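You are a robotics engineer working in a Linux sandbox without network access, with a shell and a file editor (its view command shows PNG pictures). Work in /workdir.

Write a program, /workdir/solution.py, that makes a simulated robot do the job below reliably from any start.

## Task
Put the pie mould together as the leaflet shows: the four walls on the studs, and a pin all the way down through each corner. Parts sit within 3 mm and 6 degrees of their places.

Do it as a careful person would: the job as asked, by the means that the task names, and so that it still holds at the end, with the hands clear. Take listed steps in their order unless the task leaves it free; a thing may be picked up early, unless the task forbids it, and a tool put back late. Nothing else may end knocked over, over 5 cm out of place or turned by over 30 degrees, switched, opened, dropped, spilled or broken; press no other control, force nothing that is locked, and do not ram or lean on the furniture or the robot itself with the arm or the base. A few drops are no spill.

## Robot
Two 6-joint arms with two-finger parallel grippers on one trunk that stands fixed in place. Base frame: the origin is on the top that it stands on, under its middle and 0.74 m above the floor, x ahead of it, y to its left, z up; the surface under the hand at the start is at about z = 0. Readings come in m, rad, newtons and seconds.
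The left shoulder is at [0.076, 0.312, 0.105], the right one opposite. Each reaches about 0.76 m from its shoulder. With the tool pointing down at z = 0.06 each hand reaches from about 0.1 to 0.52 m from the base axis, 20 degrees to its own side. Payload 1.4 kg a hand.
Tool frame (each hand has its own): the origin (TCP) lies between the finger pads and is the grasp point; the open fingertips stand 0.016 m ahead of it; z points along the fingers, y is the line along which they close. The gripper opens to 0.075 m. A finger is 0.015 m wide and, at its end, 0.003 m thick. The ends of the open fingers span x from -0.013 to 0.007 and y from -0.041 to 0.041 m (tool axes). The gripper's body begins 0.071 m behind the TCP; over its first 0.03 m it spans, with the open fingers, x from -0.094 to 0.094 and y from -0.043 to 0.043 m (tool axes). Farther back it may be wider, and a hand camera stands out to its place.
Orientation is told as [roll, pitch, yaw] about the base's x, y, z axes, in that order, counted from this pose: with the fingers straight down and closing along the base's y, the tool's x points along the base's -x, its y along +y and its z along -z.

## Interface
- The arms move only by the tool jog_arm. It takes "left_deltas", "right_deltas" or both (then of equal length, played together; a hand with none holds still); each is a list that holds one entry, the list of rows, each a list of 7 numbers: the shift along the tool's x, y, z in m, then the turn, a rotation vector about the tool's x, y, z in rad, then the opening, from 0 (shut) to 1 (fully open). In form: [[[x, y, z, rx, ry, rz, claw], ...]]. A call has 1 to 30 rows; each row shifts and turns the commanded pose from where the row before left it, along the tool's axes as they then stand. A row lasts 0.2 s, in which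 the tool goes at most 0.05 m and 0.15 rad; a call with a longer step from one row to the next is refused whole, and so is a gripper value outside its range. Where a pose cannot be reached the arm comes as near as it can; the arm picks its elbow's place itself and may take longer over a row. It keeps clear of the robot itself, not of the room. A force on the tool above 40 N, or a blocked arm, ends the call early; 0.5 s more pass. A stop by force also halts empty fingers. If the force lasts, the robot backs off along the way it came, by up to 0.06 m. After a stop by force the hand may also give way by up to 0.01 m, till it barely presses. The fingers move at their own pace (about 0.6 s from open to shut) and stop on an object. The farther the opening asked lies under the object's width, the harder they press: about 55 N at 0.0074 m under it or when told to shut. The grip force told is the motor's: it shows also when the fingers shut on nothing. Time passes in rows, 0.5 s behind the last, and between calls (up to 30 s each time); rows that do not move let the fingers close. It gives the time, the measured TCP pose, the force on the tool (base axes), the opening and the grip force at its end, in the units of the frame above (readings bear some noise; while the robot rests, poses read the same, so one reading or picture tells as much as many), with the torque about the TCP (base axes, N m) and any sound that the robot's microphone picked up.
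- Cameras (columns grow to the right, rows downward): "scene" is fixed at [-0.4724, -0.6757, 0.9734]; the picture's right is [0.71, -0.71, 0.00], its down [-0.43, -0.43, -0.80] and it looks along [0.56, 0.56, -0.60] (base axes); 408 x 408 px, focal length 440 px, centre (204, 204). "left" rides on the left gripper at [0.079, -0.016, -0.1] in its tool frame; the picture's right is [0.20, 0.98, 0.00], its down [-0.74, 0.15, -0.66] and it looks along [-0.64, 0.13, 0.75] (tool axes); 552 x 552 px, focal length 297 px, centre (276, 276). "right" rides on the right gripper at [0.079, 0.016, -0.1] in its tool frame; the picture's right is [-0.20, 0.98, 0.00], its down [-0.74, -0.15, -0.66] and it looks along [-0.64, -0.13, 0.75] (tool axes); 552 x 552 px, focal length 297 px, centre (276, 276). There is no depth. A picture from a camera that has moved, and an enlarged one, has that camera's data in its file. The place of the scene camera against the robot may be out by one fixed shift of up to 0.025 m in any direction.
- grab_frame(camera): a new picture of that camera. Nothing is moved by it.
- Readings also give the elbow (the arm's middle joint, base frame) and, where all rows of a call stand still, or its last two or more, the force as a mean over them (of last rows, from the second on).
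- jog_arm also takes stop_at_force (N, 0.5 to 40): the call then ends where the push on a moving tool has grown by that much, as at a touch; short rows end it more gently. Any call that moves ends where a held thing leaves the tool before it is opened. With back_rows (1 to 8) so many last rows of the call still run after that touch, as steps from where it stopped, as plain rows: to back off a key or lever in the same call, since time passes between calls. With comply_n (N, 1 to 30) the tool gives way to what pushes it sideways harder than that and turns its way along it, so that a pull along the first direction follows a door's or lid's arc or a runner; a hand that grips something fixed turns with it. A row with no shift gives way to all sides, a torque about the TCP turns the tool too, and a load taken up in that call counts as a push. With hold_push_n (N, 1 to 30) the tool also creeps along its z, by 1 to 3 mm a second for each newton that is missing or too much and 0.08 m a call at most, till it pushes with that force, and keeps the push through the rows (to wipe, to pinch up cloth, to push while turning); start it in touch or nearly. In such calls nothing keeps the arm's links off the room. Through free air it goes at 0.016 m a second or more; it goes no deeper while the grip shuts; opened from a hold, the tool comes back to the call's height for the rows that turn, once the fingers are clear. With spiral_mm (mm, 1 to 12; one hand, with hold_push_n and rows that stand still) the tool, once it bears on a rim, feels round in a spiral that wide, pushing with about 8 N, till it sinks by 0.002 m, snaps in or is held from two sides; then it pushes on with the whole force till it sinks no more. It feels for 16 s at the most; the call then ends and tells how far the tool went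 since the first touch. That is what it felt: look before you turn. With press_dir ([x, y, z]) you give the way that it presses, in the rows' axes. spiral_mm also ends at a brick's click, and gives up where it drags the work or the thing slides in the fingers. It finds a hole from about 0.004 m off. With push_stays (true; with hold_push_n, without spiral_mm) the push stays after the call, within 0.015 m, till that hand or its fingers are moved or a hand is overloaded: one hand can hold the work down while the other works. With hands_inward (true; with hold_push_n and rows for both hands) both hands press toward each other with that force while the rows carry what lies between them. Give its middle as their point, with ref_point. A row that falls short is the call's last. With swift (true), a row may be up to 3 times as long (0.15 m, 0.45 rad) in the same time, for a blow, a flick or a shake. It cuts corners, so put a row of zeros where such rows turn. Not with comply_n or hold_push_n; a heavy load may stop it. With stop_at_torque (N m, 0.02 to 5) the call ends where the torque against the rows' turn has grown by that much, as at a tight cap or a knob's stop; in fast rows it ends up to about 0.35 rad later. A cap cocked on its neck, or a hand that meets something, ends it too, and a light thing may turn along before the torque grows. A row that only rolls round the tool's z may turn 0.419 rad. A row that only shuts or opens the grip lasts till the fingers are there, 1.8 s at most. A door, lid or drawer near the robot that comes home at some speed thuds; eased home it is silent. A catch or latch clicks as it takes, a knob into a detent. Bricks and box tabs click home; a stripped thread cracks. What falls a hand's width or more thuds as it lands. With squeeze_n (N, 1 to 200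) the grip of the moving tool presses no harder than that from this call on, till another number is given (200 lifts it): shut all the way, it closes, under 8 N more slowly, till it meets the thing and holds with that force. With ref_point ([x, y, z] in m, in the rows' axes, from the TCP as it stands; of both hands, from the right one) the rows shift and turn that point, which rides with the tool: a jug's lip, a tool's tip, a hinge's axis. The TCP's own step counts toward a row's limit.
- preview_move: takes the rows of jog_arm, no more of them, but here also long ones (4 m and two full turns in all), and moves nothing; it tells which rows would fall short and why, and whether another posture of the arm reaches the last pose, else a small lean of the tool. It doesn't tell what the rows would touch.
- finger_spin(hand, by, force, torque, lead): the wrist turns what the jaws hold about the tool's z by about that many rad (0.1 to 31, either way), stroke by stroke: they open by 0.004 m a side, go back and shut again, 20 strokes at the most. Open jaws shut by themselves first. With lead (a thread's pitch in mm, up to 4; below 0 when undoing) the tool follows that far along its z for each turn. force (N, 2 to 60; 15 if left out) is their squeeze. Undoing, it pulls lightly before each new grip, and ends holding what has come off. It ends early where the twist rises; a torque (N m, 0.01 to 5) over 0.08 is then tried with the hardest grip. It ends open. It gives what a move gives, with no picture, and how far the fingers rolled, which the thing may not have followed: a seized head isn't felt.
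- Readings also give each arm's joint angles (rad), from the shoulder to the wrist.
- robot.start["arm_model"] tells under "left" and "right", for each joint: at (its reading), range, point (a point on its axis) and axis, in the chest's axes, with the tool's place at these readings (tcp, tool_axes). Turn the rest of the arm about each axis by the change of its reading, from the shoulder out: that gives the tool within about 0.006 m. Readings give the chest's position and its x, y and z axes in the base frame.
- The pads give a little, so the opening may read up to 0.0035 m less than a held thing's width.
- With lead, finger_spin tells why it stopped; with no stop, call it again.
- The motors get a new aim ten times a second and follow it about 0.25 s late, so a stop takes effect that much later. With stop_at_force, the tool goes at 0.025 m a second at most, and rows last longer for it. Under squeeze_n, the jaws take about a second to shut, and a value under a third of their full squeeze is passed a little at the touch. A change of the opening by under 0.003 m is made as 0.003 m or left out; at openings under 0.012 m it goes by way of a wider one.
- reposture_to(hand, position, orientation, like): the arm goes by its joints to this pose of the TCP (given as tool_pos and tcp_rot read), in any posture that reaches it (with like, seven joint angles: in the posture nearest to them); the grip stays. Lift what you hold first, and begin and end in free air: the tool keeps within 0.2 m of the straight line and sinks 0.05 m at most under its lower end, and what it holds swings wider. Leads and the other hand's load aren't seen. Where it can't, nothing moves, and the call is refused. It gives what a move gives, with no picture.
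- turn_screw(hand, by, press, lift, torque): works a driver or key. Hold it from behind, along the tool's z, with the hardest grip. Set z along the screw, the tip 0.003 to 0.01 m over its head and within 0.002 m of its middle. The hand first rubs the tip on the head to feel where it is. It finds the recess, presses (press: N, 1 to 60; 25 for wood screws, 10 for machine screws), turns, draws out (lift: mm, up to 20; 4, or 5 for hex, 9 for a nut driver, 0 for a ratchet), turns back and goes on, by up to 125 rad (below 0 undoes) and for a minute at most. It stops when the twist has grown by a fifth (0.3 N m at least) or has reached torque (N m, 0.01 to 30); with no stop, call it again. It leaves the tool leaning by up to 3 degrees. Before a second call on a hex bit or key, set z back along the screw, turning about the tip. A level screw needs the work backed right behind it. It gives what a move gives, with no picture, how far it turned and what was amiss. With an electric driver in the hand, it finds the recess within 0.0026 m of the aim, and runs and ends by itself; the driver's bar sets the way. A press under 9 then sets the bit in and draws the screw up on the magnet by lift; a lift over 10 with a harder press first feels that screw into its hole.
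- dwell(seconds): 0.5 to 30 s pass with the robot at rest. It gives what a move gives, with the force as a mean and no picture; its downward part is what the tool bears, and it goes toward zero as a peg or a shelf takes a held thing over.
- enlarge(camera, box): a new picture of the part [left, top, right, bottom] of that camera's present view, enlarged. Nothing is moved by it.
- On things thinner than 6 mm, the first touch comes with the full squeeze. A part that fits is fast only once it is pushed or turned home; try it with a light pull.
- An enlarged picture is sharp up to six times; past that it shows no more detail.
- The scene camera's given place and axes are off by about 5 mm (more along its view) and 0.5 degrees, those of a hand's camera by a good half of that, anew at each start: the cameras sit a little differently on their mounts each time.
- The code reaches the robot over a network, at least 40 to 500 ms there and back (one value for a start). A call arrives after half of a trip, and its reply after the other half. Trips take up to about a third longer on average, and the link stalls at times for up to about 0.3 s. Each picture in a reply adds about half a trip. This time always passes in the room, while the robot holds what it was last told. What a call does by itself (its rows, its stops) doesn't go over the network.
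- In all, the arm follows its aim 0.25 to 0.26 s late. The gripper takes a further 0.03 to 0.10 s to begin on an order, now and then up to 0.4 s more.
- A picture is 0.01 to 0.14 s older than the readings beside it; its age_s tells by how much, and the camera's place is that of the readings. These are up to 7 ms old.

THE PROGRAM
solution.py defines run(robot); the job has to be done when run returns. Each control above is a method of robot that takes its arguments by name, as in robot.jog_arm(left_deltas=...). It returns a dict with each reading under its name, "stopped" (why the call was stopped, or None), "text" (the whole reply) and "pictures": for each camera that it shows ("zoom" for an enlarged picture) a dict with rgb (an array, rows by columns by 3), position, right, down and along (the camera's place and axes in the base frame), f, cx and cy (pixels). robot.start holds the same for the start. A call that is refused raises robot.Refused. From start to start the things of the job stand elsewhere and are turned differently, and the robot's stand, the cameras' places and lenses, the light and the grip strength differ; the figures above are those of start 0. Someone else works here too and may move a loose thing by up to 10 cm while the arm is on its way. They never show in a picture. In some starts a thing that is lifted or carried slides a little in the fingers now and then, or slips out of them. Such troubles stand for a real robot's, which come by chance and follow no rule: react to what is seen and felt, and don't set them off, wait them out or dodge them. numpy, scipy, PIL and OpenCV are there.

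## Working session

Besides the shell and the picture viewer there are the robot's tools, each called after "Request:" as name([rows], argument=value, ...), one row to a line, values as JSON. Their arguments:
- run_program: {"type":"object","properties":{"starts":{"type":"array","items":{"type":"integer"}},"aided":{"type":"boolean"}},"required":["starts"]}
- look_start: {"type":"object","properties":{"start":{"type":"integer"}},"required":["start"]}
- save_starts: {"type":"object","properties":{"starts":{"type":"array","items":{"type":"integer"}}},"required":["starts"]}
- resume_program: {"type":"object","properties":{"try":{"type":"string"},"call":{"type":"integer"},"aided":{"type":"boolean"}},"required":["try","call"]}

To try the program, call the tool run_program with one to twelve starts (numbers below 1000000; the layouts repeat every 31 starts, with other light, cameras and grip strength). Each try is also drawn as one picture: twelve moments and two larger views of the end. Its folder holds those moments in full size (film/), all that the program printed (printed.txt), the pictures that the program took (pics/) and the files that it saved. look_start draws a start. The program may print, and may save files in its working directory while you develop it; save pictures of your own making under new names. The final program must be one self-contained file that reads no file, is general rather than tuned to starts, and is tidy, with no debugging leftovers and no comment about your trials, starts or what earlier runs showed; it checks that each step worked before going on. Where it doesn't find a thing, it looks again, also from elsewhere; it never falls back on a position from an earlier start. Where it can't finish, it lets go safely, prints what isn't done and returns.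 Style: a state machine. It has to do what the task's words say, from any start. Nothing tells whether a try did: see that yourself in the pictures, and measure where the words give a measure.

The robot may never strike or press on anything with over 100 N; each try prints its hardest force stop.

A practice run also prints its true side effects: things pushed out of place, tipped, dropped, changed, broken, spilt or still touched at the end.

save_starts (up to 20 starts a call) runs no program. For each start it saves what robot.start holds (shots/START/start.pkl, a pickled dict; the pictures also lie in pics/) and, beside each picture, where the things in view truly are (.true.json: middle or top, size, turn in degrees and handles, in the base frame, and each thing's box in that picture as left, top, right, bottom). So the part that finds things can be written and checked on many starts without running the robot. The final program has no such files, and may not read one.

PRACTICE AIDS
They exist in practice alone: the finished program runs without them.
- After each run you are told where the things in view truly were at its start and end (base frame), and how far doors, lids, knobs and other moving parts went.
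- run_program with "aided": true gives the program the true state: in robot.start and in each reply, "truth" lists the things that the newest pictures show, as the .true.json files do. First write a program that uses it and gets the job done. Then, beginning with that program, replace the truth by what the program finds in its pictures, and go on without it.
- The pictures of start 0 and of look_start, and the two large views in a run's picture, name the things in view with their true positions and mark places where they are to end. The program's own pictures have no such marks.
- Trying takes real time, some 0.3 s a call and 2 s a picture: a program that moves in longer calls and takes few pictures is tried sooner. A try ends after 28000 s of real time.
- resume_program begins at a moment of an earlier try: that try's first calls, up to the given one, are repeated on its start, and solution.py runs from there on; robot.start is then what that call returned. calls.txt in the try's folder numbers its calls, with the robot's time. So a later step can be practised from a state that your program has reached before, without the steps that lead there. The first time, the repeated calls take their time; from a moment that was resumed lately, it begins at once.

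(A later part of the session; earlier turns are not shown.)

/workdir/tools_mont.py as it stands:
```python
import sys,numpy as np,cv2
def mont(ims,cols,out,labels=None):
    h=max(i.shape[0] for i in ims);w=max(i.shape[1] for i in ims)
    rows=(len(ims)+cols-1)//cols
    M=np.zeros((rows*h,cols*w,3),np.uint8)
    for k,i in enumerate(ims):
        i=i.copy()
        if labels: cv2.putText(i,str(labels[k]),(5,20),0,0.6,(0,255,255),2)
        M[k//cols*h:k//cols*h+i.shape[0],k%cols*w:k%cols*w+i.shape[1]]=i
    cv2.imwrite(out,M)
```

View /workdir/tmp/a.png

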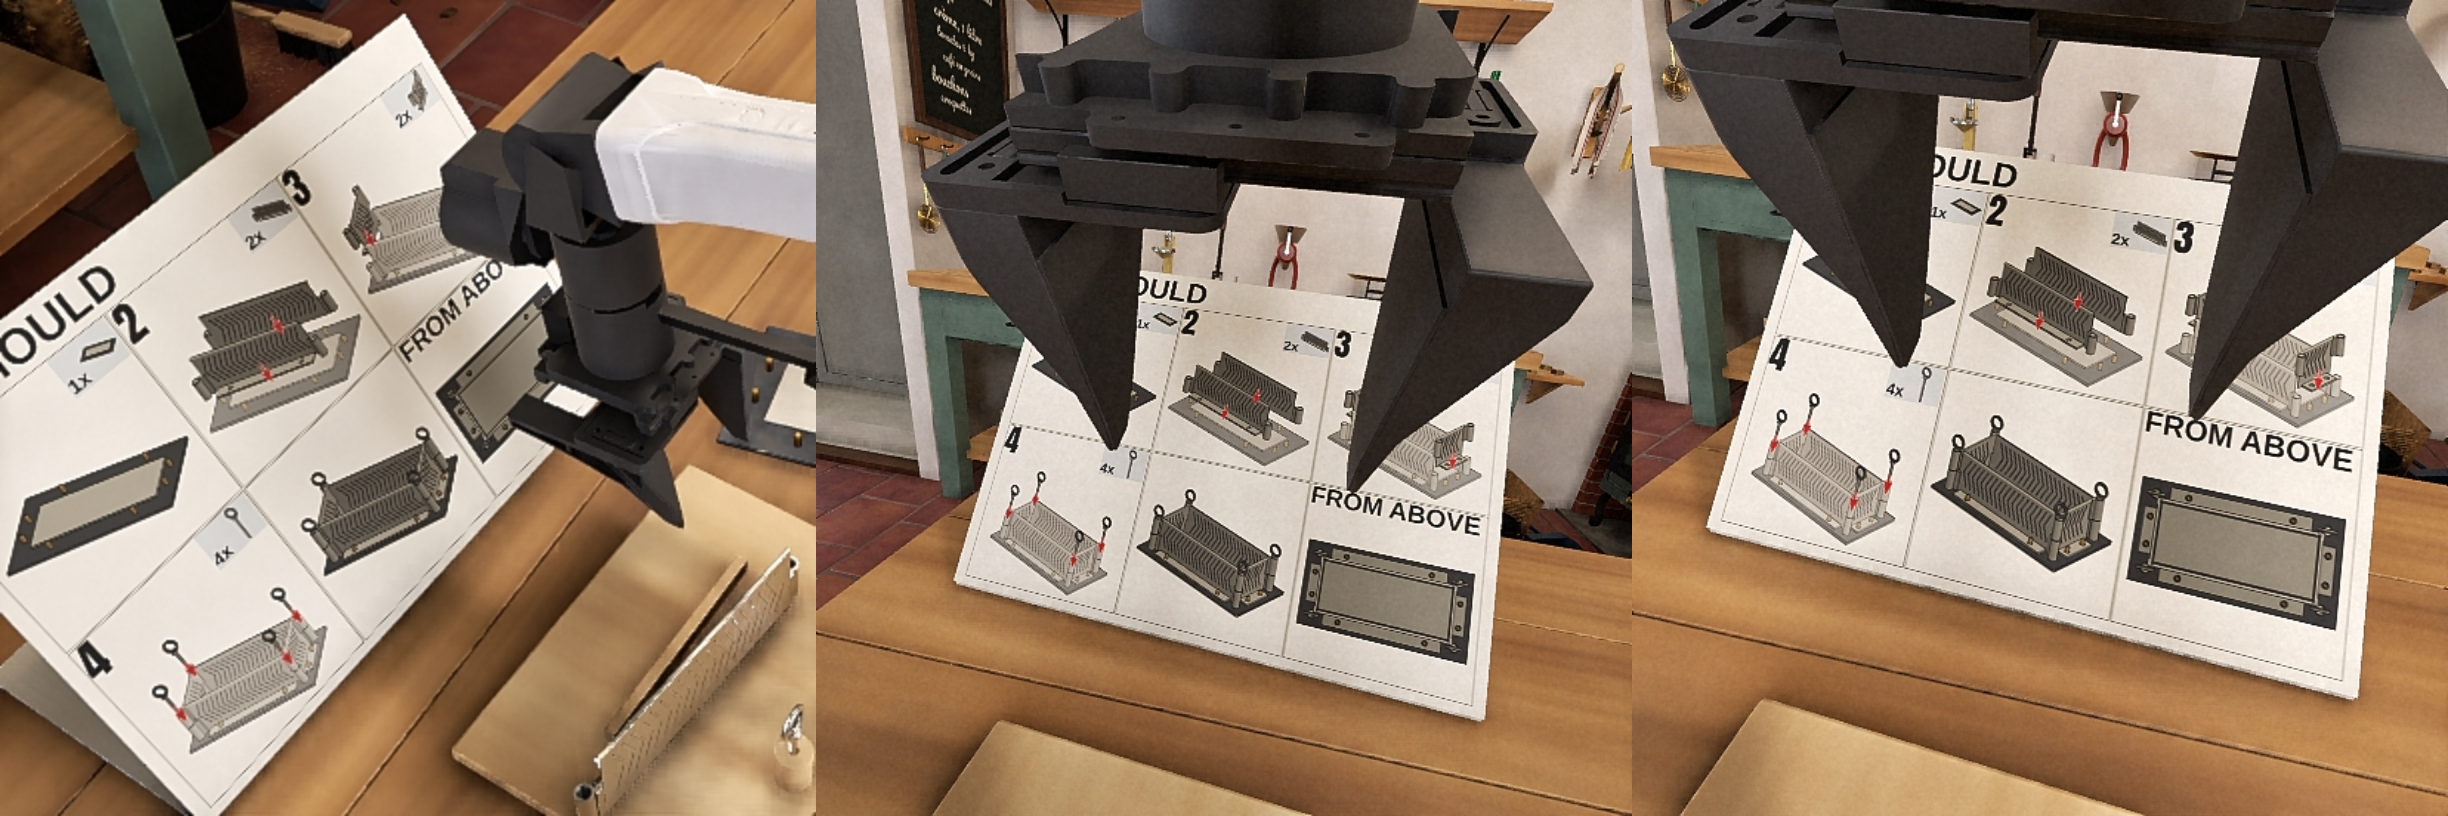

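```bash
cd /workdir; mkdir -p dev; cat > dev/kin0.py <<'E'
import numpy as np, time, pickle
from scipy.spatial.transform import Rotation as Ro
R0=np.diag([-1.,1,-1])
def rot(rpy): return Ro.from_euler('xyz',rpy).as_matrix()@R0
def rpy(R): return Ro.from_matrix(R@R0).as_euler('xyz')
def Rx(a): c,s=np.cos(a),np.sin(a); return np.array([[1,0,0],[0,c,-s],[0,s,c]])
def Ry(a): c,s=np.cos(a),np.sin(a); return np.array([[c,0,s],[0,1,0],[-s,0,c]])
def Rz(a): c,s=np.cos(a),np.sin(a); return np.array([[c,-s,0],[s,c,0],[0,0,1]])
def TT(R=np.eye(3),p=(0,0,0)):
    T=np.eye(4);T[:3,:3]=R;T[:3,3]=p;return T
def inv(T): return TT(T[:3,:3].T,-T[:3,:3].T@T[:3,3])
SIDE={'left':1,'right':-1}
L1=0.264;L2=np.hypot(0.245,0.06);A2=np.arctan2(0.06,0.245);L3=0.0741;TOOL=np.array([0.044,0,0.1662])
LO=np.array([-2.58,-1.535,0.035,-1.535,-1.535,-2.059]);HI=np.array([2.58,2.059,3.054,1.535,1.535,2.059])
def joints(r,h):
    a=np.array(r[h+'_joint angles'])[[0,1,3,4,5,6]].astype(float); a[4]-=np.pi/2
    if h=='left': a[[0,4,5]]*=-1
    return a
def fk(h,q):
    R=Rz(q[0]);p=np.array([0.06,0.3*SIDE[h],0.1052])+R@[0.02,0,0]
    p=p+R@Ry(q[1])@[0,0,L1]+R@Ry(q[1]+q[2]-A2)@[0,0,L2]
    R=R@Ry(q[1]+q[2]+q[3]);p=p+R@[0,0,L3]
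    R=R@Rx(q[4])@Rz(q[5])
    return TT(R,p+R@TOOL)
def ik(h,T):
    R=T[:3,:3];w=T[:3,3]-R@TOOL-[0.06,0.3*SIDE[h],0.1052]
    q1=np.arctan2(w[1],w[0]);M=Rz(-q1)@R
    q5=-np.arcsin(np.clip(M[1,2],-1,1));s=np.arctan2(M[0,2],M[2,2])%(2*np.pi);q6=np.arctan2(M[1,0],M[1,1])
    x=np.hypot(w[0],w[1])-0.02-L3*np.sin(s);z=w[2]-L3*np.cos(s)
    c=(x*x+z*z-L1*L1-L2*L2)/(2*L1*L2)
    if abs(c)>1: return None
    e=np.arccos(c);q2=np.arctan2(x,z)-np.arctan2(L2*np.sin(e),L1+L2*np.cos(e));q3=e+A2
    return np.array([q1,q2,q3,s-q2-q3,q5,q6])
def margin(h,T):
    q=ik(h,T)
    return -1 if q is None else min((q-LO).min(),(HI-q).min())
def read(r,h): return TT(rot(r[h+'_tcp_rot']),r[h+'_tool_pos'])
E
python3 -c "
import sys;sys.path.insert(0,'dev')
from kin0 import *
np.set_printoptions(precision=4,suppress=True)
for s in [0,1,2,6,9,17,23]:
    r=pickle.load(open(f'shots/{s}/start.pkl','rb'))
    for h in SIDE:
        q=joints(r,h);T=fk(h,q);M=read(r,h)
        print(s,h,M[:3,3],T[:3,3]-M[:3,3],Ro.from_matrix(T[:3,:3].T@M[:3,:3]).as_rotvec(),ik(h,M)-q)
        p=r['pictures'][h]; C=TT(np.c_[p['right'],p['down'],p['along']],p['position']); X=inv(M)@C
        print('    cam',X[:3,3],X[:3,2],X[:3,0],p['f'],p['rgb'].shape, r['pictures']['scene']['f'],r['pictures']['scene']['position'])
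r={'left_joint angles': [-0.255, 0.086, 0.0, 1.279, 1.185, 1.429, -0.211],'left_tool_pos': [0.4197, 0.3793, 0.2539],'left_tcp_rot': [0.004, -0.607, -0.002]}
h='left';q=joints(r,h);T=fk(h,q);M=read(r,h);print(T[:3,3]-M[:3,3],Ro.from_matrix(T[:3,:3].T@M[:3,:3]).as_rotvec(),ik(h,M)-q)
for s in range(31):
    r=pickle.load(open(f'shots/{s}/start.pkl','rb'))
    print(s,r['left_tool_pos'],r['right_tool_pos'],r['left_tcp_rot'],r['chest position'],r['pictures']['left']['f'],r['pictures']['right']['f'],r['pictures']['scene']['position'])
"

```

```text
0 left [0.2542 0.4833 0.117 ] [0.     0.     0.0004] [ 0.0007  0.0019 -0.002 ] [-0.0001  0.0019 -0.0003  0.0003 -0.0006 -0.0021]
    cam [ 0.0775 -0.0165 -0.1002] [-0.6434  0.1335  0.7537] [ 0.2019  0.9794 -0.0011] 297.3 (552, 552, 3) 439.7 [-0.4724 -0.6757  0.9734]
0 right [ 0.3968 -0.2962  0.1226] [-0.0003 -0.     -0.0001] [ 0.0015 -0.0025 -0.    ] [ 0.0007 -0.0012  0.0008 -0.002   0.0015  0.0007]
    cam [ 0.0778  0.0155 -0.099 ] [-0.6428 -0.1315  0.7547] [-0.2026  0.9793 -0.0019] 297.3 (552, 552, 3) 439.7 [-0.4724 -0.6757  0.9734]
1 left [0.3986 0.2966 0.1236] [ 0.     -0.0001  0.0002] [ 0.0002 -0.0024  0.    ] [ 0.0003 -0.0026  0.0041 -0.0039  0.0002  0.0003]
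    cam [ 0.0785 -0.015  -0.1003] [-0.6417  0.1327  0.7554] [ 0.2022  0.9794 -0.0003] 297.3 (552, 552, 3) 470.2 [-0.3298 -0.7578  1.0356]
1 right [ 0.3972 -0.2967  0.1219] [-0.0002 -0.      0.0007] [-0.0004  0.0016  0.002 ] [-0.0004  0.0024 -0.0005 -0.0003 -0.0004  0.0016]
    cam [ 0.0784  0.0167 -0.0991] [-0.6432 -0.1326  0.7542] [-0.2016  0.9795  0.0002] 297.3 (552, 552, 3) 470.2 [-0.3298 -0.7578  1.0356]
2 left [0.397  0.2967 0.1168] [-0.0001  0.      0.0003] [ 0.0003  0.0016 -0.    ] [ 0.0001  0.0019 -0.0011  0.0008  0.0003  0.0001]
    cam [ 0.0779 -0.0176 -0.1   ] [-0.644   0.1337  0.7532] [ 0.203   0.9792 -0.0002] 297.3 (552, 552, 3) 560.5 [-0.456   1.3096  1.0969]
2 right [ 0.3959 -0.2969  0.1221] [-0.0001  0.0002  0.0002] [-0.0004  0.0006 -0.    ] [-0.0007  0.0009 -0.0003  0.     -0.0004 -0.0007]
    cam [ 0.0788  0.0152 -0.0991] [-0.6433 -0.1335  0.754 ] [-0.2027  0.9792  0.0005] 297.3 (552, 552, 3) 560.5 [-0.456   1.3096  1.0969]
6 left [0.3964 0.2973 0.1166] [ 0.0001 -0.0003  0.0001] [ 0.0003 -0.0004  0.    ] [ 0.0011 -0.0007  0.0014 -0.0012  0.0003  0.0011]
    cam [ 0.0772 -0.0172 -0.1006] [-0.6404  0.1338  0.7563] [ 0.2027  0.9792 -0.0016] 297.3 (552, 552, 3) 510.1 [-0.5191  1.0368  0.8804]
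6 right [ 0.3967 -0.2968  0.1219] [0.0001 0.0001 0.0001] [0.0006 0.0006 0.002 ] [-0.0002  0.0002  0.0001  0.0003  0.0006  0.0018]
    cam [ 0.0784  0.0149 -0.0992] [-0.6404 -0.1316  0.7567] [-0.2009  0.9796  0.0004] 297.3 (552, 552, 3) 510.1 [-0.5191  1.0368  0.8804]
9 left [0.3979 0.2966 0.1073] [-0.0002  0.0001  0.0002] [-0.0007  0.0006 -0.    ] [-0.0006  0.0015 -0.0014  0.0005 -0.0007 -0.0006]
    cam [ 0.0787 -0.0179 -0.1002] [-0.6451  0.1323  0.7526] [0.203  0.9792 0.0018] 297.3 (552, 552, 3) 407.9 [0.0716 0.7804 0.8377]
9 right [ 0.3978 -0.2967  0.1218] [-0.0003 -0.0004  0.0002] [-0.0013 -0.0014 -0.002 ] [ 0.0007 -0.0002  0.0007 -0.0019 -0.0014 -0.0013]
    cam [ 0.0792  0.0155 -0.099 ] [-0.643  -0.1345  0.7539] [-0.2031  0.9791  0.0013] 297.3 (552, 552, 3) 407.9 [0.0716 0.7804 0.8377]
17 left [0.3963 0.2965 0.1169] [0.0004 0.0002 0.0002] [-0.0007  0.0006 -0.    ] [-0.0008 -0.001   0.0022 -0.0006 -0.0007 -0.0008]
    cam [ 0.0801 -0.0156 -0.1002] [-0.6426  0.133   0.7546] [0.2041 0.979  0.0013] 297.3 (552, 552, 3) 560.5 [-0.5341  1.2949  1.2862]
17 right [ 0.3965 -0.2967  0.1223] [ 0.0002 -0.0001  0.0003] [-0.0003  0.0006  0.    ] [ 0.     -0.0005  0.0021 -0.001  -0.0003  0.    ]
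    cam [ 0.0792  0.017  -0.0989] [-0.643  -0.132   0.7543] [-0.202   0.9794 -0.0008] 297.3 (552, 552, 3) 560.5 [-0.5341  1.2949  1.2862]
23 left [0.186  0.6262 0.1208] [ 0.     -0.0001  0.0003] [-0.0009  0.0002 -0.0019] [ 0.0001  0.0001  0.0013 -0.002  -0.0006 -0.0019]
    cam [ 0.0793 -0.0175 -0.1004] [-0.6428  0.1336  0.7544] [0.2034 0.9791 0.0001] 297.3 (552, 552, 3) 478.4 [-0.249  -0.4235  0.7842]
23 right [ 0.3962 -0.2966  0.1226] [0.0001 0.0001 0.0001] [-0.0004 -0.0004  0.002 ] [-0.0006 -0.0008  0.0014 -0.0011 -0.0004  0.0014]
    cam [ 0.0795  0.0157 -0.0991] [-0.643  -0.1316  0.7544] [-0.2009  0.9796 -0.0004] 297.3 (552, 552, 3) 478.4 [-0.249  -0.4235  0.7842]
[ 0.0004 -0.0003 -0.    ] [-0.0004 -0.0006  0.0016] [ 0.0009 -0.0018  0.0021 -0.0009  0.0003  0.0022]
0 [0.2542, 0.4833, 0.117] [0.3968, -0.2962, 0.1226] [0.005, 0.003, 0.002] [-0.0001, -0.0001, 0.1052] 297.3 297.3 [-0.4724 -0.6757  0.9734]
1 [0.3986, 0.2966, 0.1236] [0.3972, -0.2967, 0.1219] [-0.005, 0.001, 0.0] [-0.0, 0.0001, 0.1049] 297.3 297.3 [-0.3298 -0.7578  1.0356]
2 [0.397, 0.2967, 0.1168] [0.3959, -0.2969, 0.1221] [-0.004, 0.014, 0.0] [0.0001, -0.0, 0.1052] 297.3 297.3 [-0.456   1.3096  1.0969]
3 [0.3978, 0.2961, 0.1164] [0.3963, -0.2966, 0.1221] [-0.007, 0.011, -0.002] [-0.0, 0.0, 0.1049] 297.3 297.3 [-0.2324  1.1904  0.408 ]
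4 [0.3976, 0.2967, 0.1166] [0.3955, -0.2964, 0.1272] [-0.002, 0.012, 0.002] [-0.0001, -0.0001, 0.1049] 297.3 297.3 [-0.3085 -0.6432  0.6913]
5 [0.3963, 0.2966, 0.1163] [0.3984, -0.2967, 0.1215] [-0.005, 0.016, 0.0] [0.0001, -0.0, 0.1051] 297.3 297.3 [-0.036   0.664   0.8489]
6 [0.3964, 0.2973, 0.1166] [0.3967, -0.2968, 0.1219] [-0.002, 0.014, 0.002] [0.0, 0.0001, 0.1048] 297.3 297.3 [-0.5191  1.0368  0.8804]
7 [0.398, 0.2967, 0.1168] [0.3974, -0.2965, 0.122] [-0.005, 0.01, 0.0] [-0.0, -0.0, 0.1049] 297.3 297.3 [-0.2088  0.8552  0.6292]
8 [0.2228, 0.5091, 0.1167] [0.3966, -0.2968, 0.1221] [0.007, 0.004, 0.0] [0.0002, -0.0001, 0.1051] 297.3 297.3 [-0.0314 -0.6026  0.7867]
9 [0.3979, 0.2966, 0.1073] [0.3978, -0.2967, 0.1218] [-0.003, 0.011, 0.0] [-0.0002, -0.0001, 0.1051] 297.3 297.3 [0.0716 0.7804 0.8377]
10 [0.3957, 0.2971, 0.1177] [0.396, -0.297, 0.1231] [-0.002, 0.019, 0.002] [-0.0001, -0.0001, 0.1051] 297.3 297.3 [-0.3258 -0.7028  0.4155]
11 [0.392, 0.297, 0.1181] [0.3966, -0.2968, 0.1221] [-0.003, 0.031, 0.002] [0.0, -0.0, 0.105] 297.3 297.3 [-0.4806  1.0101  1.2897]
12 [0.3973, 0.2966, 0.1126] [0.3985, -0.2967, 0.1215] [-0.002, 0.012, 0.0] [0.0002, 0.0001, 0.105] 297.3 297.3 [-0.1268  1.1729  0.6338]
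13 [0.3969, 0.2962, 0.1169] [0.3964, -0.2966, 0.1225] [-0.005, 0.012, -0.001] [0.0001, 0.0001, 0.105] 297.3 297.3 [-0.0414  0.6042  0.8816]
14 [0.3966, 0.2964, 0.1169] [0.3986, -0.2966, 0.1222] [-0.003, 0.014, 0.0] [0.0002, 0.0, 0.1051] 297.3 297.3 [-0.3871  0.8528  1.5335]
15 [0.2393, 0.6068, 0.1081] [0.3982, -0.2965, 0.1209] [0.012, -0.002, 0.002] [-0.0001, 0.0, 0.105] 297.3 297.3 [-0.1133 -0.7865  0.9057]
16 [0.396, 0.2966, 0.1176] [0.394, -0.2971, 0.1235] [-0.003, 0.018, -0.001] [0.0001, -0.0001, 0.1051] 297.3 297.3 [-0.0845  0.3986  1.3463]
17 [0.3963, 0.2965, 0.1169] [0.3965, -0.2967, 0.1223] [-0.003, 0.016, 0.0] [0.0001, -0.0, 0.1049] 297.3 297.3 [-0.5341  1.2949  1.2862]
18 [0.3978, 0.2962, 0.1173] [0.3986, -0.2968, 0.1271] [-0.004, 0.011, 0.0] [-0.0002, 0.0, 0.105] 297.3 297.3 [ 0.0488 -0.5674  0.8775]
19 [0.3964, 0.2974, 0.119] [0.3927, -0.2969, 0.1246] [-0.002, 0.017, 0.0] [0.0, 0.0, 0.105] 297.3 297.3 [-0.1686  0.4893  0.9243]
20 [0.3968, 0.2969, 0.1172] [0.3971, -0.2966, 0.1217] [-0.004, 0.014, 0.0] [0.0, 0.0001, 0.105] 297.3 297.3 [-0.2304  0.6855  1.2013]
21 [0.2403, 0.4964, 0.1156] [0.3962, -0.2967, 0.1218] [0.007, 0.0, 0.002] [0.0, 0.0001, 0.1049] 297.3 297.3 [-0.2485 -0.8122  0.8617]
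22 [0.397, 0.2969, 0.1165] [0.3965, -0.2964, 0.1219] [-0.004, 0.014, 0.002] [-0.0001, -0.0002, 0.105] 297.3 297.3 [-0.1857  1.1846  1.5223]
23 [0.186, 0.6262, 0.1208] [0.3962, -0.2966, 0.1226] [0.009, 0.012, 0.007] [-0.0001, -0.0, 0.1051] 297.3 297.3 [-0.249  -0.4235  0.7842]
24 [0.3964, 0.2966, 0.1166] [0.3963, -0.2967, 0.1218] [-0.003, 0.016, 0.002] [0.0, -0.0, 0.105] 297.3 297.3 [-0.0823  0.773   0.7807]
25 [0.3958, 0.2967, 0.1162] [0.398, -0.2964, 0.1215] [-0.003, 0.017, 0.0] [-0.0001, -0.0001, 0.1049] 297.3 297.3 [-0.2501 -0.4963  0.7855]
26 [0.3922, 0.2968, 0.115] [0.3985, -0.2963, 0.1211] [-0.003, 0.031, 0.0] [-0.0, -0.0002, 0.105] 297.3 297.3 [-0.0846 -0.6264  0.9086]
27 [0.3943, 0.2966, 0.1176] [0.3952, -0.297, 0.1229] [-0.003, 0.024, 0.0] [0.0, 0.0, 0.1052] 297.3 297.3 [-0.5652  1.458   0.4658]
28 [0.3986, 0.2967, 0.116] [0.3965, -0.297, 0.1223] [-0.002, 0.008, 0.0] [-0.0001, 0.0, 0.105] 297.3 297.3 [0.1235 0.7214 0.941 ]
29 [0.3965, 0.2966, 0.1167] [0.3967, -0.2966, 0.1219] [-0.004, 0.012, 0.0] [0.0001, -0.0002, 0.1051] 297.3 297.3 [-0.1415 -0.7845  1.2283]
30 [0.3978, 0.2967, 0.1062] [0.3961, -0.2968, 0.1272] [-0.006, 0.012, 0.0] [0.0, -0.0001, 0.105] 297.3 297.3 [-0.1816 -0.7859  1.1237]
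```

```bash
cd /workdir; cat > dev/probe_lib.py <<'E'
np.set_printoptions(precision=4,suppress=True,linewidth=200)
CAM={'left':TT(np.array([[0.2025,0.9793,0],[-0.7385,0.1527,-0.6565],[-0.6428,0.133,0.7545]]).T,[0.079,-0.0165,-0.1]),
     'right':TT(np.array([[-0.2025,0.9793,0],[-0.7385,-0.1527,-0.6565],[-0.6428,-0.133,0.7545]]).T,[0.079,0.0165,-0.1])}
class Rig:
    def __init__(s,robot):
        s.r=robot;s.last=robot.start;s.cmd={h:read(s.last,h) for h in SIDE};s.grip={h:1. for h in SIDE};s.log=[];s.truth=robot.start.get('truth')
    def jog(s,h,Ts,**kw):
        rows=[];c=s.cmd[h]
        for T in Ts:
            D=inv(c)@T;rows.append([*map(float,D[:3,3]),*map(float,Ro.from_matrix(D[:3,:3]).as_rotvec()),s.grip[h]]);c=T
        for i in range(0,len(rows),30):
            r=s.r.jog_arm(**{h+'_deltas':[rows[i:i+30]]},**kw);s.last=r
            odd=[k for k in r if 'reach' in k]
            if r['stopped'] or odd: print('STOP',r['stopped'],[(k,r[k]) for k in odd])
        s.cmd[h]=c
        return r
    def goto(s,h,T,**kw):
        a=ik(h,s.cmd[h]);b=ik(h,T);n=1
        assert margin(h,T)>0,(h,b)
        while True:
            Ts=[fk(h,a+(b-a)*k/n) for k in range(n+1)]
            if all(np.linalg.norm((inv(x)@y)[:3,3])<0.045 and Ro.from_matrix((inv(x)@y)[:3,:3]).magnitude()<0.14 for x,y in zip(Ts,Ts[1:])):break
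            n+=1
        return s.jog(h,Ts[1:],**kw)
    def line(s,h,T,step=0.04,**kw):
        A=s.cmd[h];w=Ro.from_matrix(A[:3,:3].T@T[:3,:3]).as_rotvec();d=T[:3,3]-A[:3,3]
        n=int(max(np.linalg.norm(d)/step,np.linalg.norm(w)/0.12))+1
        return s.jog(h,[TT(A[:3,:3]@Ro.from_rotvec(w*k/n).as_matrix(),A[:3,3]+d*k/n) for k in range(1,n+1)],**kw)
    def err(s,h):
        M=read(s.last,h);return (M[:3,3]-s.cmd[h][:3,3])*1000,np.degrees(Ro.from_matrix(M[:3,:3]@s.cmd[h][:3,:3].T).as_rotvec())
    def shot(s,h,box=None,tag=''):
        r=s.r.grab_frame(camera=h) if box is None else s.r.enlarge(camera=h,box=[int(v) for v in box])
        p=list(r['pictures'].values())[0]
        s.log.append(dict(h=h,tag=tag,pic=p,truth=r.get('truth'),state={k:v for k,v in s.last.items() if k not in('pictures','truth','text')},cmd=s.cmd.get(h)))
        return p
    def save(s): pickle.dump(s.log,open('log.pkl','wb'))
def proj(p,X):
    d=np.asarray(X)-p['position'];return np.array([d@p['right'],d@p['down']])/(d@p['along'])*p['f']+[p['cx'],p['cy']]
def view_pose(h,target,direction,dist,near=None,zmin=0.10,px=(276,130)):
    """tool pose whose camera sees target at pixel px along direction"""
    v=np.array([px[0]-276,px[1]-276,297.3]);v/=np.linalg.norm(v);vt=CAM[h][:3,:3]@v
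    d=np.array(direction,float);d/=np.linalg.norm(d)
    Ra=Ro.align_vectors([d],[vt])[0].as_matrix();best=None
    for a in np.radians(np.arange(0,360,5)):
        R=Ro.from_rotvec(d*a).as_matrix()@Ra
        T=TT(R,np.array(target)-d*dist-R@CAM[h][:3,3]);m=margin(h,T)
        if m>0.05 and T[2,3]>zmin and R[2,2]<-0.5:
            c=-min(m,0.3)+R[2,2]*0.5
            if best is None or c<best[0]:best=(c,T)
    return best and best[1]
E
cat > dev/p2.py <<'E'
def run(robot):
    g=Rig(robot)
    try:
        T=g.truth
        def get(n,i=0): return [t for t in T if t['name']==n][i]
        t0=time.time()
        for h in SIDE:
            g.goto(h,TT(rot([0,0,0]),[0.25,0.3*SIDE[h],0.165]));print(h,g.err(h),time.time()-t0)
        jobs=[('left',get('mould floor'),[(0,0,-1),(0.5,-0.5,-1)],0.25,276),
              ('left',get('long mould wall',0),[(0,0,-1),(0.9,0,-1)],0.23,330),
              ('left',get('short mould wall',0),[(0,0,-1),(0.7,-0.3,-1)],0.23,160),
              ('left',get('mould pin',0),[(1,0.2,-0.9)],0.2,140),
              ('right',get('long mould wall',1),[(0,0,-1),(0.7,0.3,-1)],0.24,330),
              ('right',get('short mould wall',1),[(0,0,-1),(0.7,0.3,-1)],0.23,160)]
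        for h,t,ds,dist,w in jobs:
            for d in ds:
                P=view_pose(h,t['centre'],d,dist)
                if P is None: print('none',t['name'],d);continue
                t0=time.time();g.goto(h,P);print(h,t['name'],*g.err(h),g.last[h+'_contact_force'],time.time()-t0,g.last['time_s'])
                t0=time.time();p=g.shot(h,tag=t['name']);u=proj(p,t['centre']);print(time.time()-t0)
                x=np.clip(u[0]-w/2,0,552-w);y=np.clip(u[1]-w/2,0,552-w)
                t0=time.time();g.shot(h,[x,y,x+w,y+w],tag=t['name']);print(time.time()-t0)
    finally: g.save()
E
cat dev/kin0.py dev/probe_lib.py dev/p2.py > solution.py
```

```text
(no output)
```

Request:
run_program(starts=[2,28], aided=true)

```text
start 2: the program ran to its end; ended at 45 s after 32 calls; force stops 0; side effects: none; picture: runs/005_start2/film.png
truly, at the start (base frame, m): mould floor middle [0.323, 0.038, 0.009], turned 163.0 degrees; long mould wall middle [0.398, 0.336, 0.043], turned -90.0 degrees; short mould wall middle [0.428, 0.173, 0.031], turned 176.0 degrees; mould pin middle [0.27, 0.361, 0.051], turned -90.0 degrees; mould pin middle [0.23, 0.411, 0.051], turned -90.0 degrees; long mould wall middle [0.218, -0.255, 0.043], turned 98.0 degrees; short mould wall middle [0.402, -0.09, 0.007], turned -156.0 degrees; dark mould parts board middle [0.316, -0.298, 0.021], turned -75.0 degrees; pale mould parts board middle [0.31, 0.325, 0.021], turned -90.0 degrees; mould leaflet middle [0.609, 0.341, 0.133], turned -92.0 degrees; press leaflet middle [0.135, -0.369, -0.179], turned 180.0 degrees
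truly, at the end (base frame, m): mould floor middle [0.323, 0.038, 0.009], turned 163.0 degrees; long mould wall middle [0.398, 0.336, 0.043], turned -90.0 degrees; short mould wall middle [0.428, 0.173, 0.031], turned 176.0 degrees; mould pin middle [0.27, 0.361, 0.051], turned -90.0 degrees; mould pin middle [0.23, 0.411, 0.051], turned -90.0 degrees; long mould wall middle [0.218, -0.255, 0.043], turned 98.0 degrees; short mould wall middle [0.402, -0.09, 0.007], turned -156.0 degrees; pale mould parts board middle [0.31, 0.325, 0.021], turned -90.0 degrees; dark mould parts board middle [0.316, -0.298, 0.021], turned -75.0 degrees; mould leaflet middle [0.609, 0.341, 0.133], turned -92.0 degrees; gift box leaflet middle [0.034, 0.35, -0.179], turned -90.0 degrees; sweets board middle [0.23, 0.375, -0.306], turned 180.0 degrees
left (array([ 1.5, -0.2, -2. ]), array([-0.1146,  0.1146,  0.0001])) 1.4578111171722412
right (array([ 3.3,  0.8, -0.3]), array([ 0.    , -0.1719,  0.    ])) 2.8260481357574463
left mould floor [-0.868   2.5163 -1.6317] [ 0.6002 -0.0396 -0.1423] [-4.9, 3.0, -2.9] 2.9609110355377197 5.6
2.4965672492980957
1.3535361289978027
left mould floor [-0.7744  0.2419 -1.2981] [0.0145 0.1255 0.4429] [2.9, -1.7, 1.9] 4.353538274765015 10.2
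1.611741304397583
1.3577208518981934
left long mould wall [ 1.1594 -1.5053  0.2683] [ 0.4253 -0.1847 -0.7408] [2.6, 1.4, 0.3] 4.738303899765015 16.2
1.843308448791504
1.3444311618804932
left long mould wall [-0.5358 -0.8802 -1.8126] [-0.362   0.7086  0.0991] [1.7, 0.9, 1.4] 5.080561876296997 21.1
1.699357032775879
1.2777540683746338
left short mould wall [0.2234 1.0968 0.6683] [ 0.2964 -0.5739  0.0806] [1.6, 0.0, 0.8] 4.559694290161133 25.5
1.4900507926940918
1.3879663944244385
left short mould wall [-0.7525  0.946  -1.7063] [-0.1727  0.5587  0.4561] [3.9, -1.3, 1.5] 5.129939794540405 30.3
1.8342688083648682
1.3363780975341797
left mould pin [0.9268 0.0447 0.694 ] [ 0.2393  0.2743 -0.0868] [0.1, -0.3, 0.9] 2.411269426345825 33.0
1.6173152923583984
1.3845415115356445
none long mould wall (0, 0, -1)
right long mould wall [1.4875 0.4259 1.2834] [ 0.3454  0.0477 -0.1519] [1.3, -2.0, 3.1] 2.0776190757751465 35.3
1.839047908782959
1.2149853706359863
right short mould wall [-2.4505 -0.4697 -1.1317] [-0.4762  0.0271  0.3307] [-6.4, -1.8, -3.4] 3.8059136867523193 39.8
1.5049822330474854
1.2887403964996338
right short mould wall [-1.3525 -1.546  -3.3063] [-0.2168  0.9125 -0.5573] [2.8, 1.2, 1.3] 5.192200183868408 44.3
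1.9835178852081299
1.6072890758514404

start 28: the program ran to its end; ended at 58 s after 35 calls; force stops 0; side effects: none; picture: runs/005_start28/film.png
truly, at the start (base frame, m): mould floor middle [0.265, 0.067, 0.009], turned -58.0 degrees; long mould wall middle [0.283, 0.584, 0.01], turned -27.0 degrees; short mould wall middle [0.425, 0.366, 0.022], turned -42.0 degrees; mould pin middle [0.264, 0.416, 0.051], turned -94.0 degrees; mould pin middle [0.228, 0.469, 0.051], turned -94.0 degrees; long mould wall middle [0.497, -0.076, 0.004], turned 113.0 degrees; short mould wall middle [0.422, -0.3, 0.043], turned -155.0 degrees; dark mould parts board middle [0.318, -0.246, 0.021], turned -84.0 degrees; pale mould parts board middle [0.303, 0.378, 0.021], turned -94.0 degrees; mould leaflet middle [0.684, 0.37, 0.133], turned -91.0 degrees
truly, at the end (base frame, m): mould floor middle [0.265, 0.067, 0.009], turned -58.0 degrees; long mould wall middle [0.283, 0.584, 0.01], turned -27.0 degrees; short mould wall middle [0.425, 0.366, 0.022], turned -42.0 degrees; mould pin middle [0.264, 0.416, 0.051], turned -94.0 degrees; mould pin middle [0.228, 0.469, 0.051], turned -94.0 degrees; long mould wall middle [0.497, -0.076, 0.004], turned 113.0 degrees; short mould wall middle [0.422, -0.3, 0.043], turned -155.0 degrees; pale mould parts board middle [0.303, 0.378, 0.021], turned -94.0 degrees; dark mould parts board middle [0.318, -0.246, 0.021], turned -84.0 degrees; mould leaflet middle [0.684, 0.37, 0.133], turned -91.0 degrees
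left (array([ 1.6, -0.2,  0.1]), array([-0.1146,  0.2865,  0.0003])) 1.4615910053253174
right (array([ 2.4,  0.4, -0.1]), array([ 0.114 , -0.4012, -0.1715])) 2.947786331176758
left mould floor [ 0.4854  1.994  -0.8317] [ 0.0608 -0.0253  0.114 ] [3.3, -0.1, 2.2] 2.6259562969207764 5.7
2.083041191101074
1.378234624862671
left mould floor [-1.2744  1.8419 -1.3981] [0.2432 0.5195 0.3666] [1.1, 0.4, -1.7] 4.83648419380188 10.8
2.1239564418792725
1.4068546295166016
left long mould wall [0.8303 0.2495 1.0683] [ 0.5316  0.0965 -0.5629] [-0.3, -2.3, 0.0] 7.423645973205566 18.0
1.9365692138671875
1.4210717678070068
left long mould wall [-1.1358 -0.3802 -0.0126] [-0.2849  0.3915  0.5172] [1.5, 0.9, 0.6] 6.1582911014556885 24.3
1.9090421199798584
1.5496106147766113
left short mould wall [-0.0406  0.7947  0.3683] [-0.015  -0.1607 -0.1816] [1.3, 1.6, 0.5] 4.7790703773498535 29.6
2.0008511543273926
1.4280383586883545
left short mould wall [-2.0525  0.646  -2.1063] [-0.3869  0.7163  0.2358] [0.5, 0.7, -0.7] 5.732380390167236 35.2
1.8597285747528076
1.512587308883667
left mould pin [ 0.2268 -0.2553 -0.106 ] [ 0.0488  0.2813 -1.0133] [2.1, 0.0, 2.9] 2.2994329929351807 37.5
1.8368921279907227
1.3711938858032227
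right long mould wall [-1.8286 -1.7101  1.6683] [-0.2372 -0.005  -0.0682] [2.2, 0.0, 1.0] 3.217522621154785 41.5
1.8854835033416748
1.569711685180664
right long mould wall [-0.8836 -0.3594 -1.7619] [-0.1631  0.3843 -0.2604] [-7.4, -4.2, -4.1] 4.573042392730713 46.5
1.9563302993774414
1.6395304203033447
right short mould wall [ 0.9856  0.7862 -0.7317] [-0.3513 -0.1245  0.353 ] [2.4, -1.3, 1.3] 5.930203437805176 52.1
1.991523027420044
1.701826810836792
right short mould wall [-1.5525  0.054  -1.1063] [ 0.2894  0.2181 -0.4973] [1.6, -0.4, 1.4] 4.331927061080933 57.6
2.333880662918091
2.2725164890289307
```

```bash
cd /workdir; ls runs/005_start2 runs/005_start2/*/ | head -30; python3 -c "
import cv2,pickle
from tools_mont import *
for s in [2,28]:
    import glob
    L=pickle.load(open(glob.glob(f'runs/005_start{s}/**/log.pkl',recursive=True)[0],'rb'))
    z=L[1::2]
    mont([l['pic']['rgb'][...,::-1] for l in z],4,f'tmp/z{s}.png',list(range(1,len(L),2)))
    z=L[0::2]
    mont([l['pic']['rgb'][...,::-1] for l in z],4,f'tmp/w{s}.png',list(range(0,len(L),2)))
"
```

```text
runs/005_start2:
calls.txt
film
film.png
log.pkl
pics
printed.txt
solution.py

runs/005_start2/film/:
00_0s.png
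01_6s.png
02_6s.png
03_11s.png
04_16s.png
05_21s.png
06_21s.png
07_30s.png
08_35s.png
09_44s.png
10_44s.png
11_45s.png

runs/005_start2/pics/:
000_left.json
000_left.png
000_right.json
000_right.png
000_scene.json
000_scene.png
```

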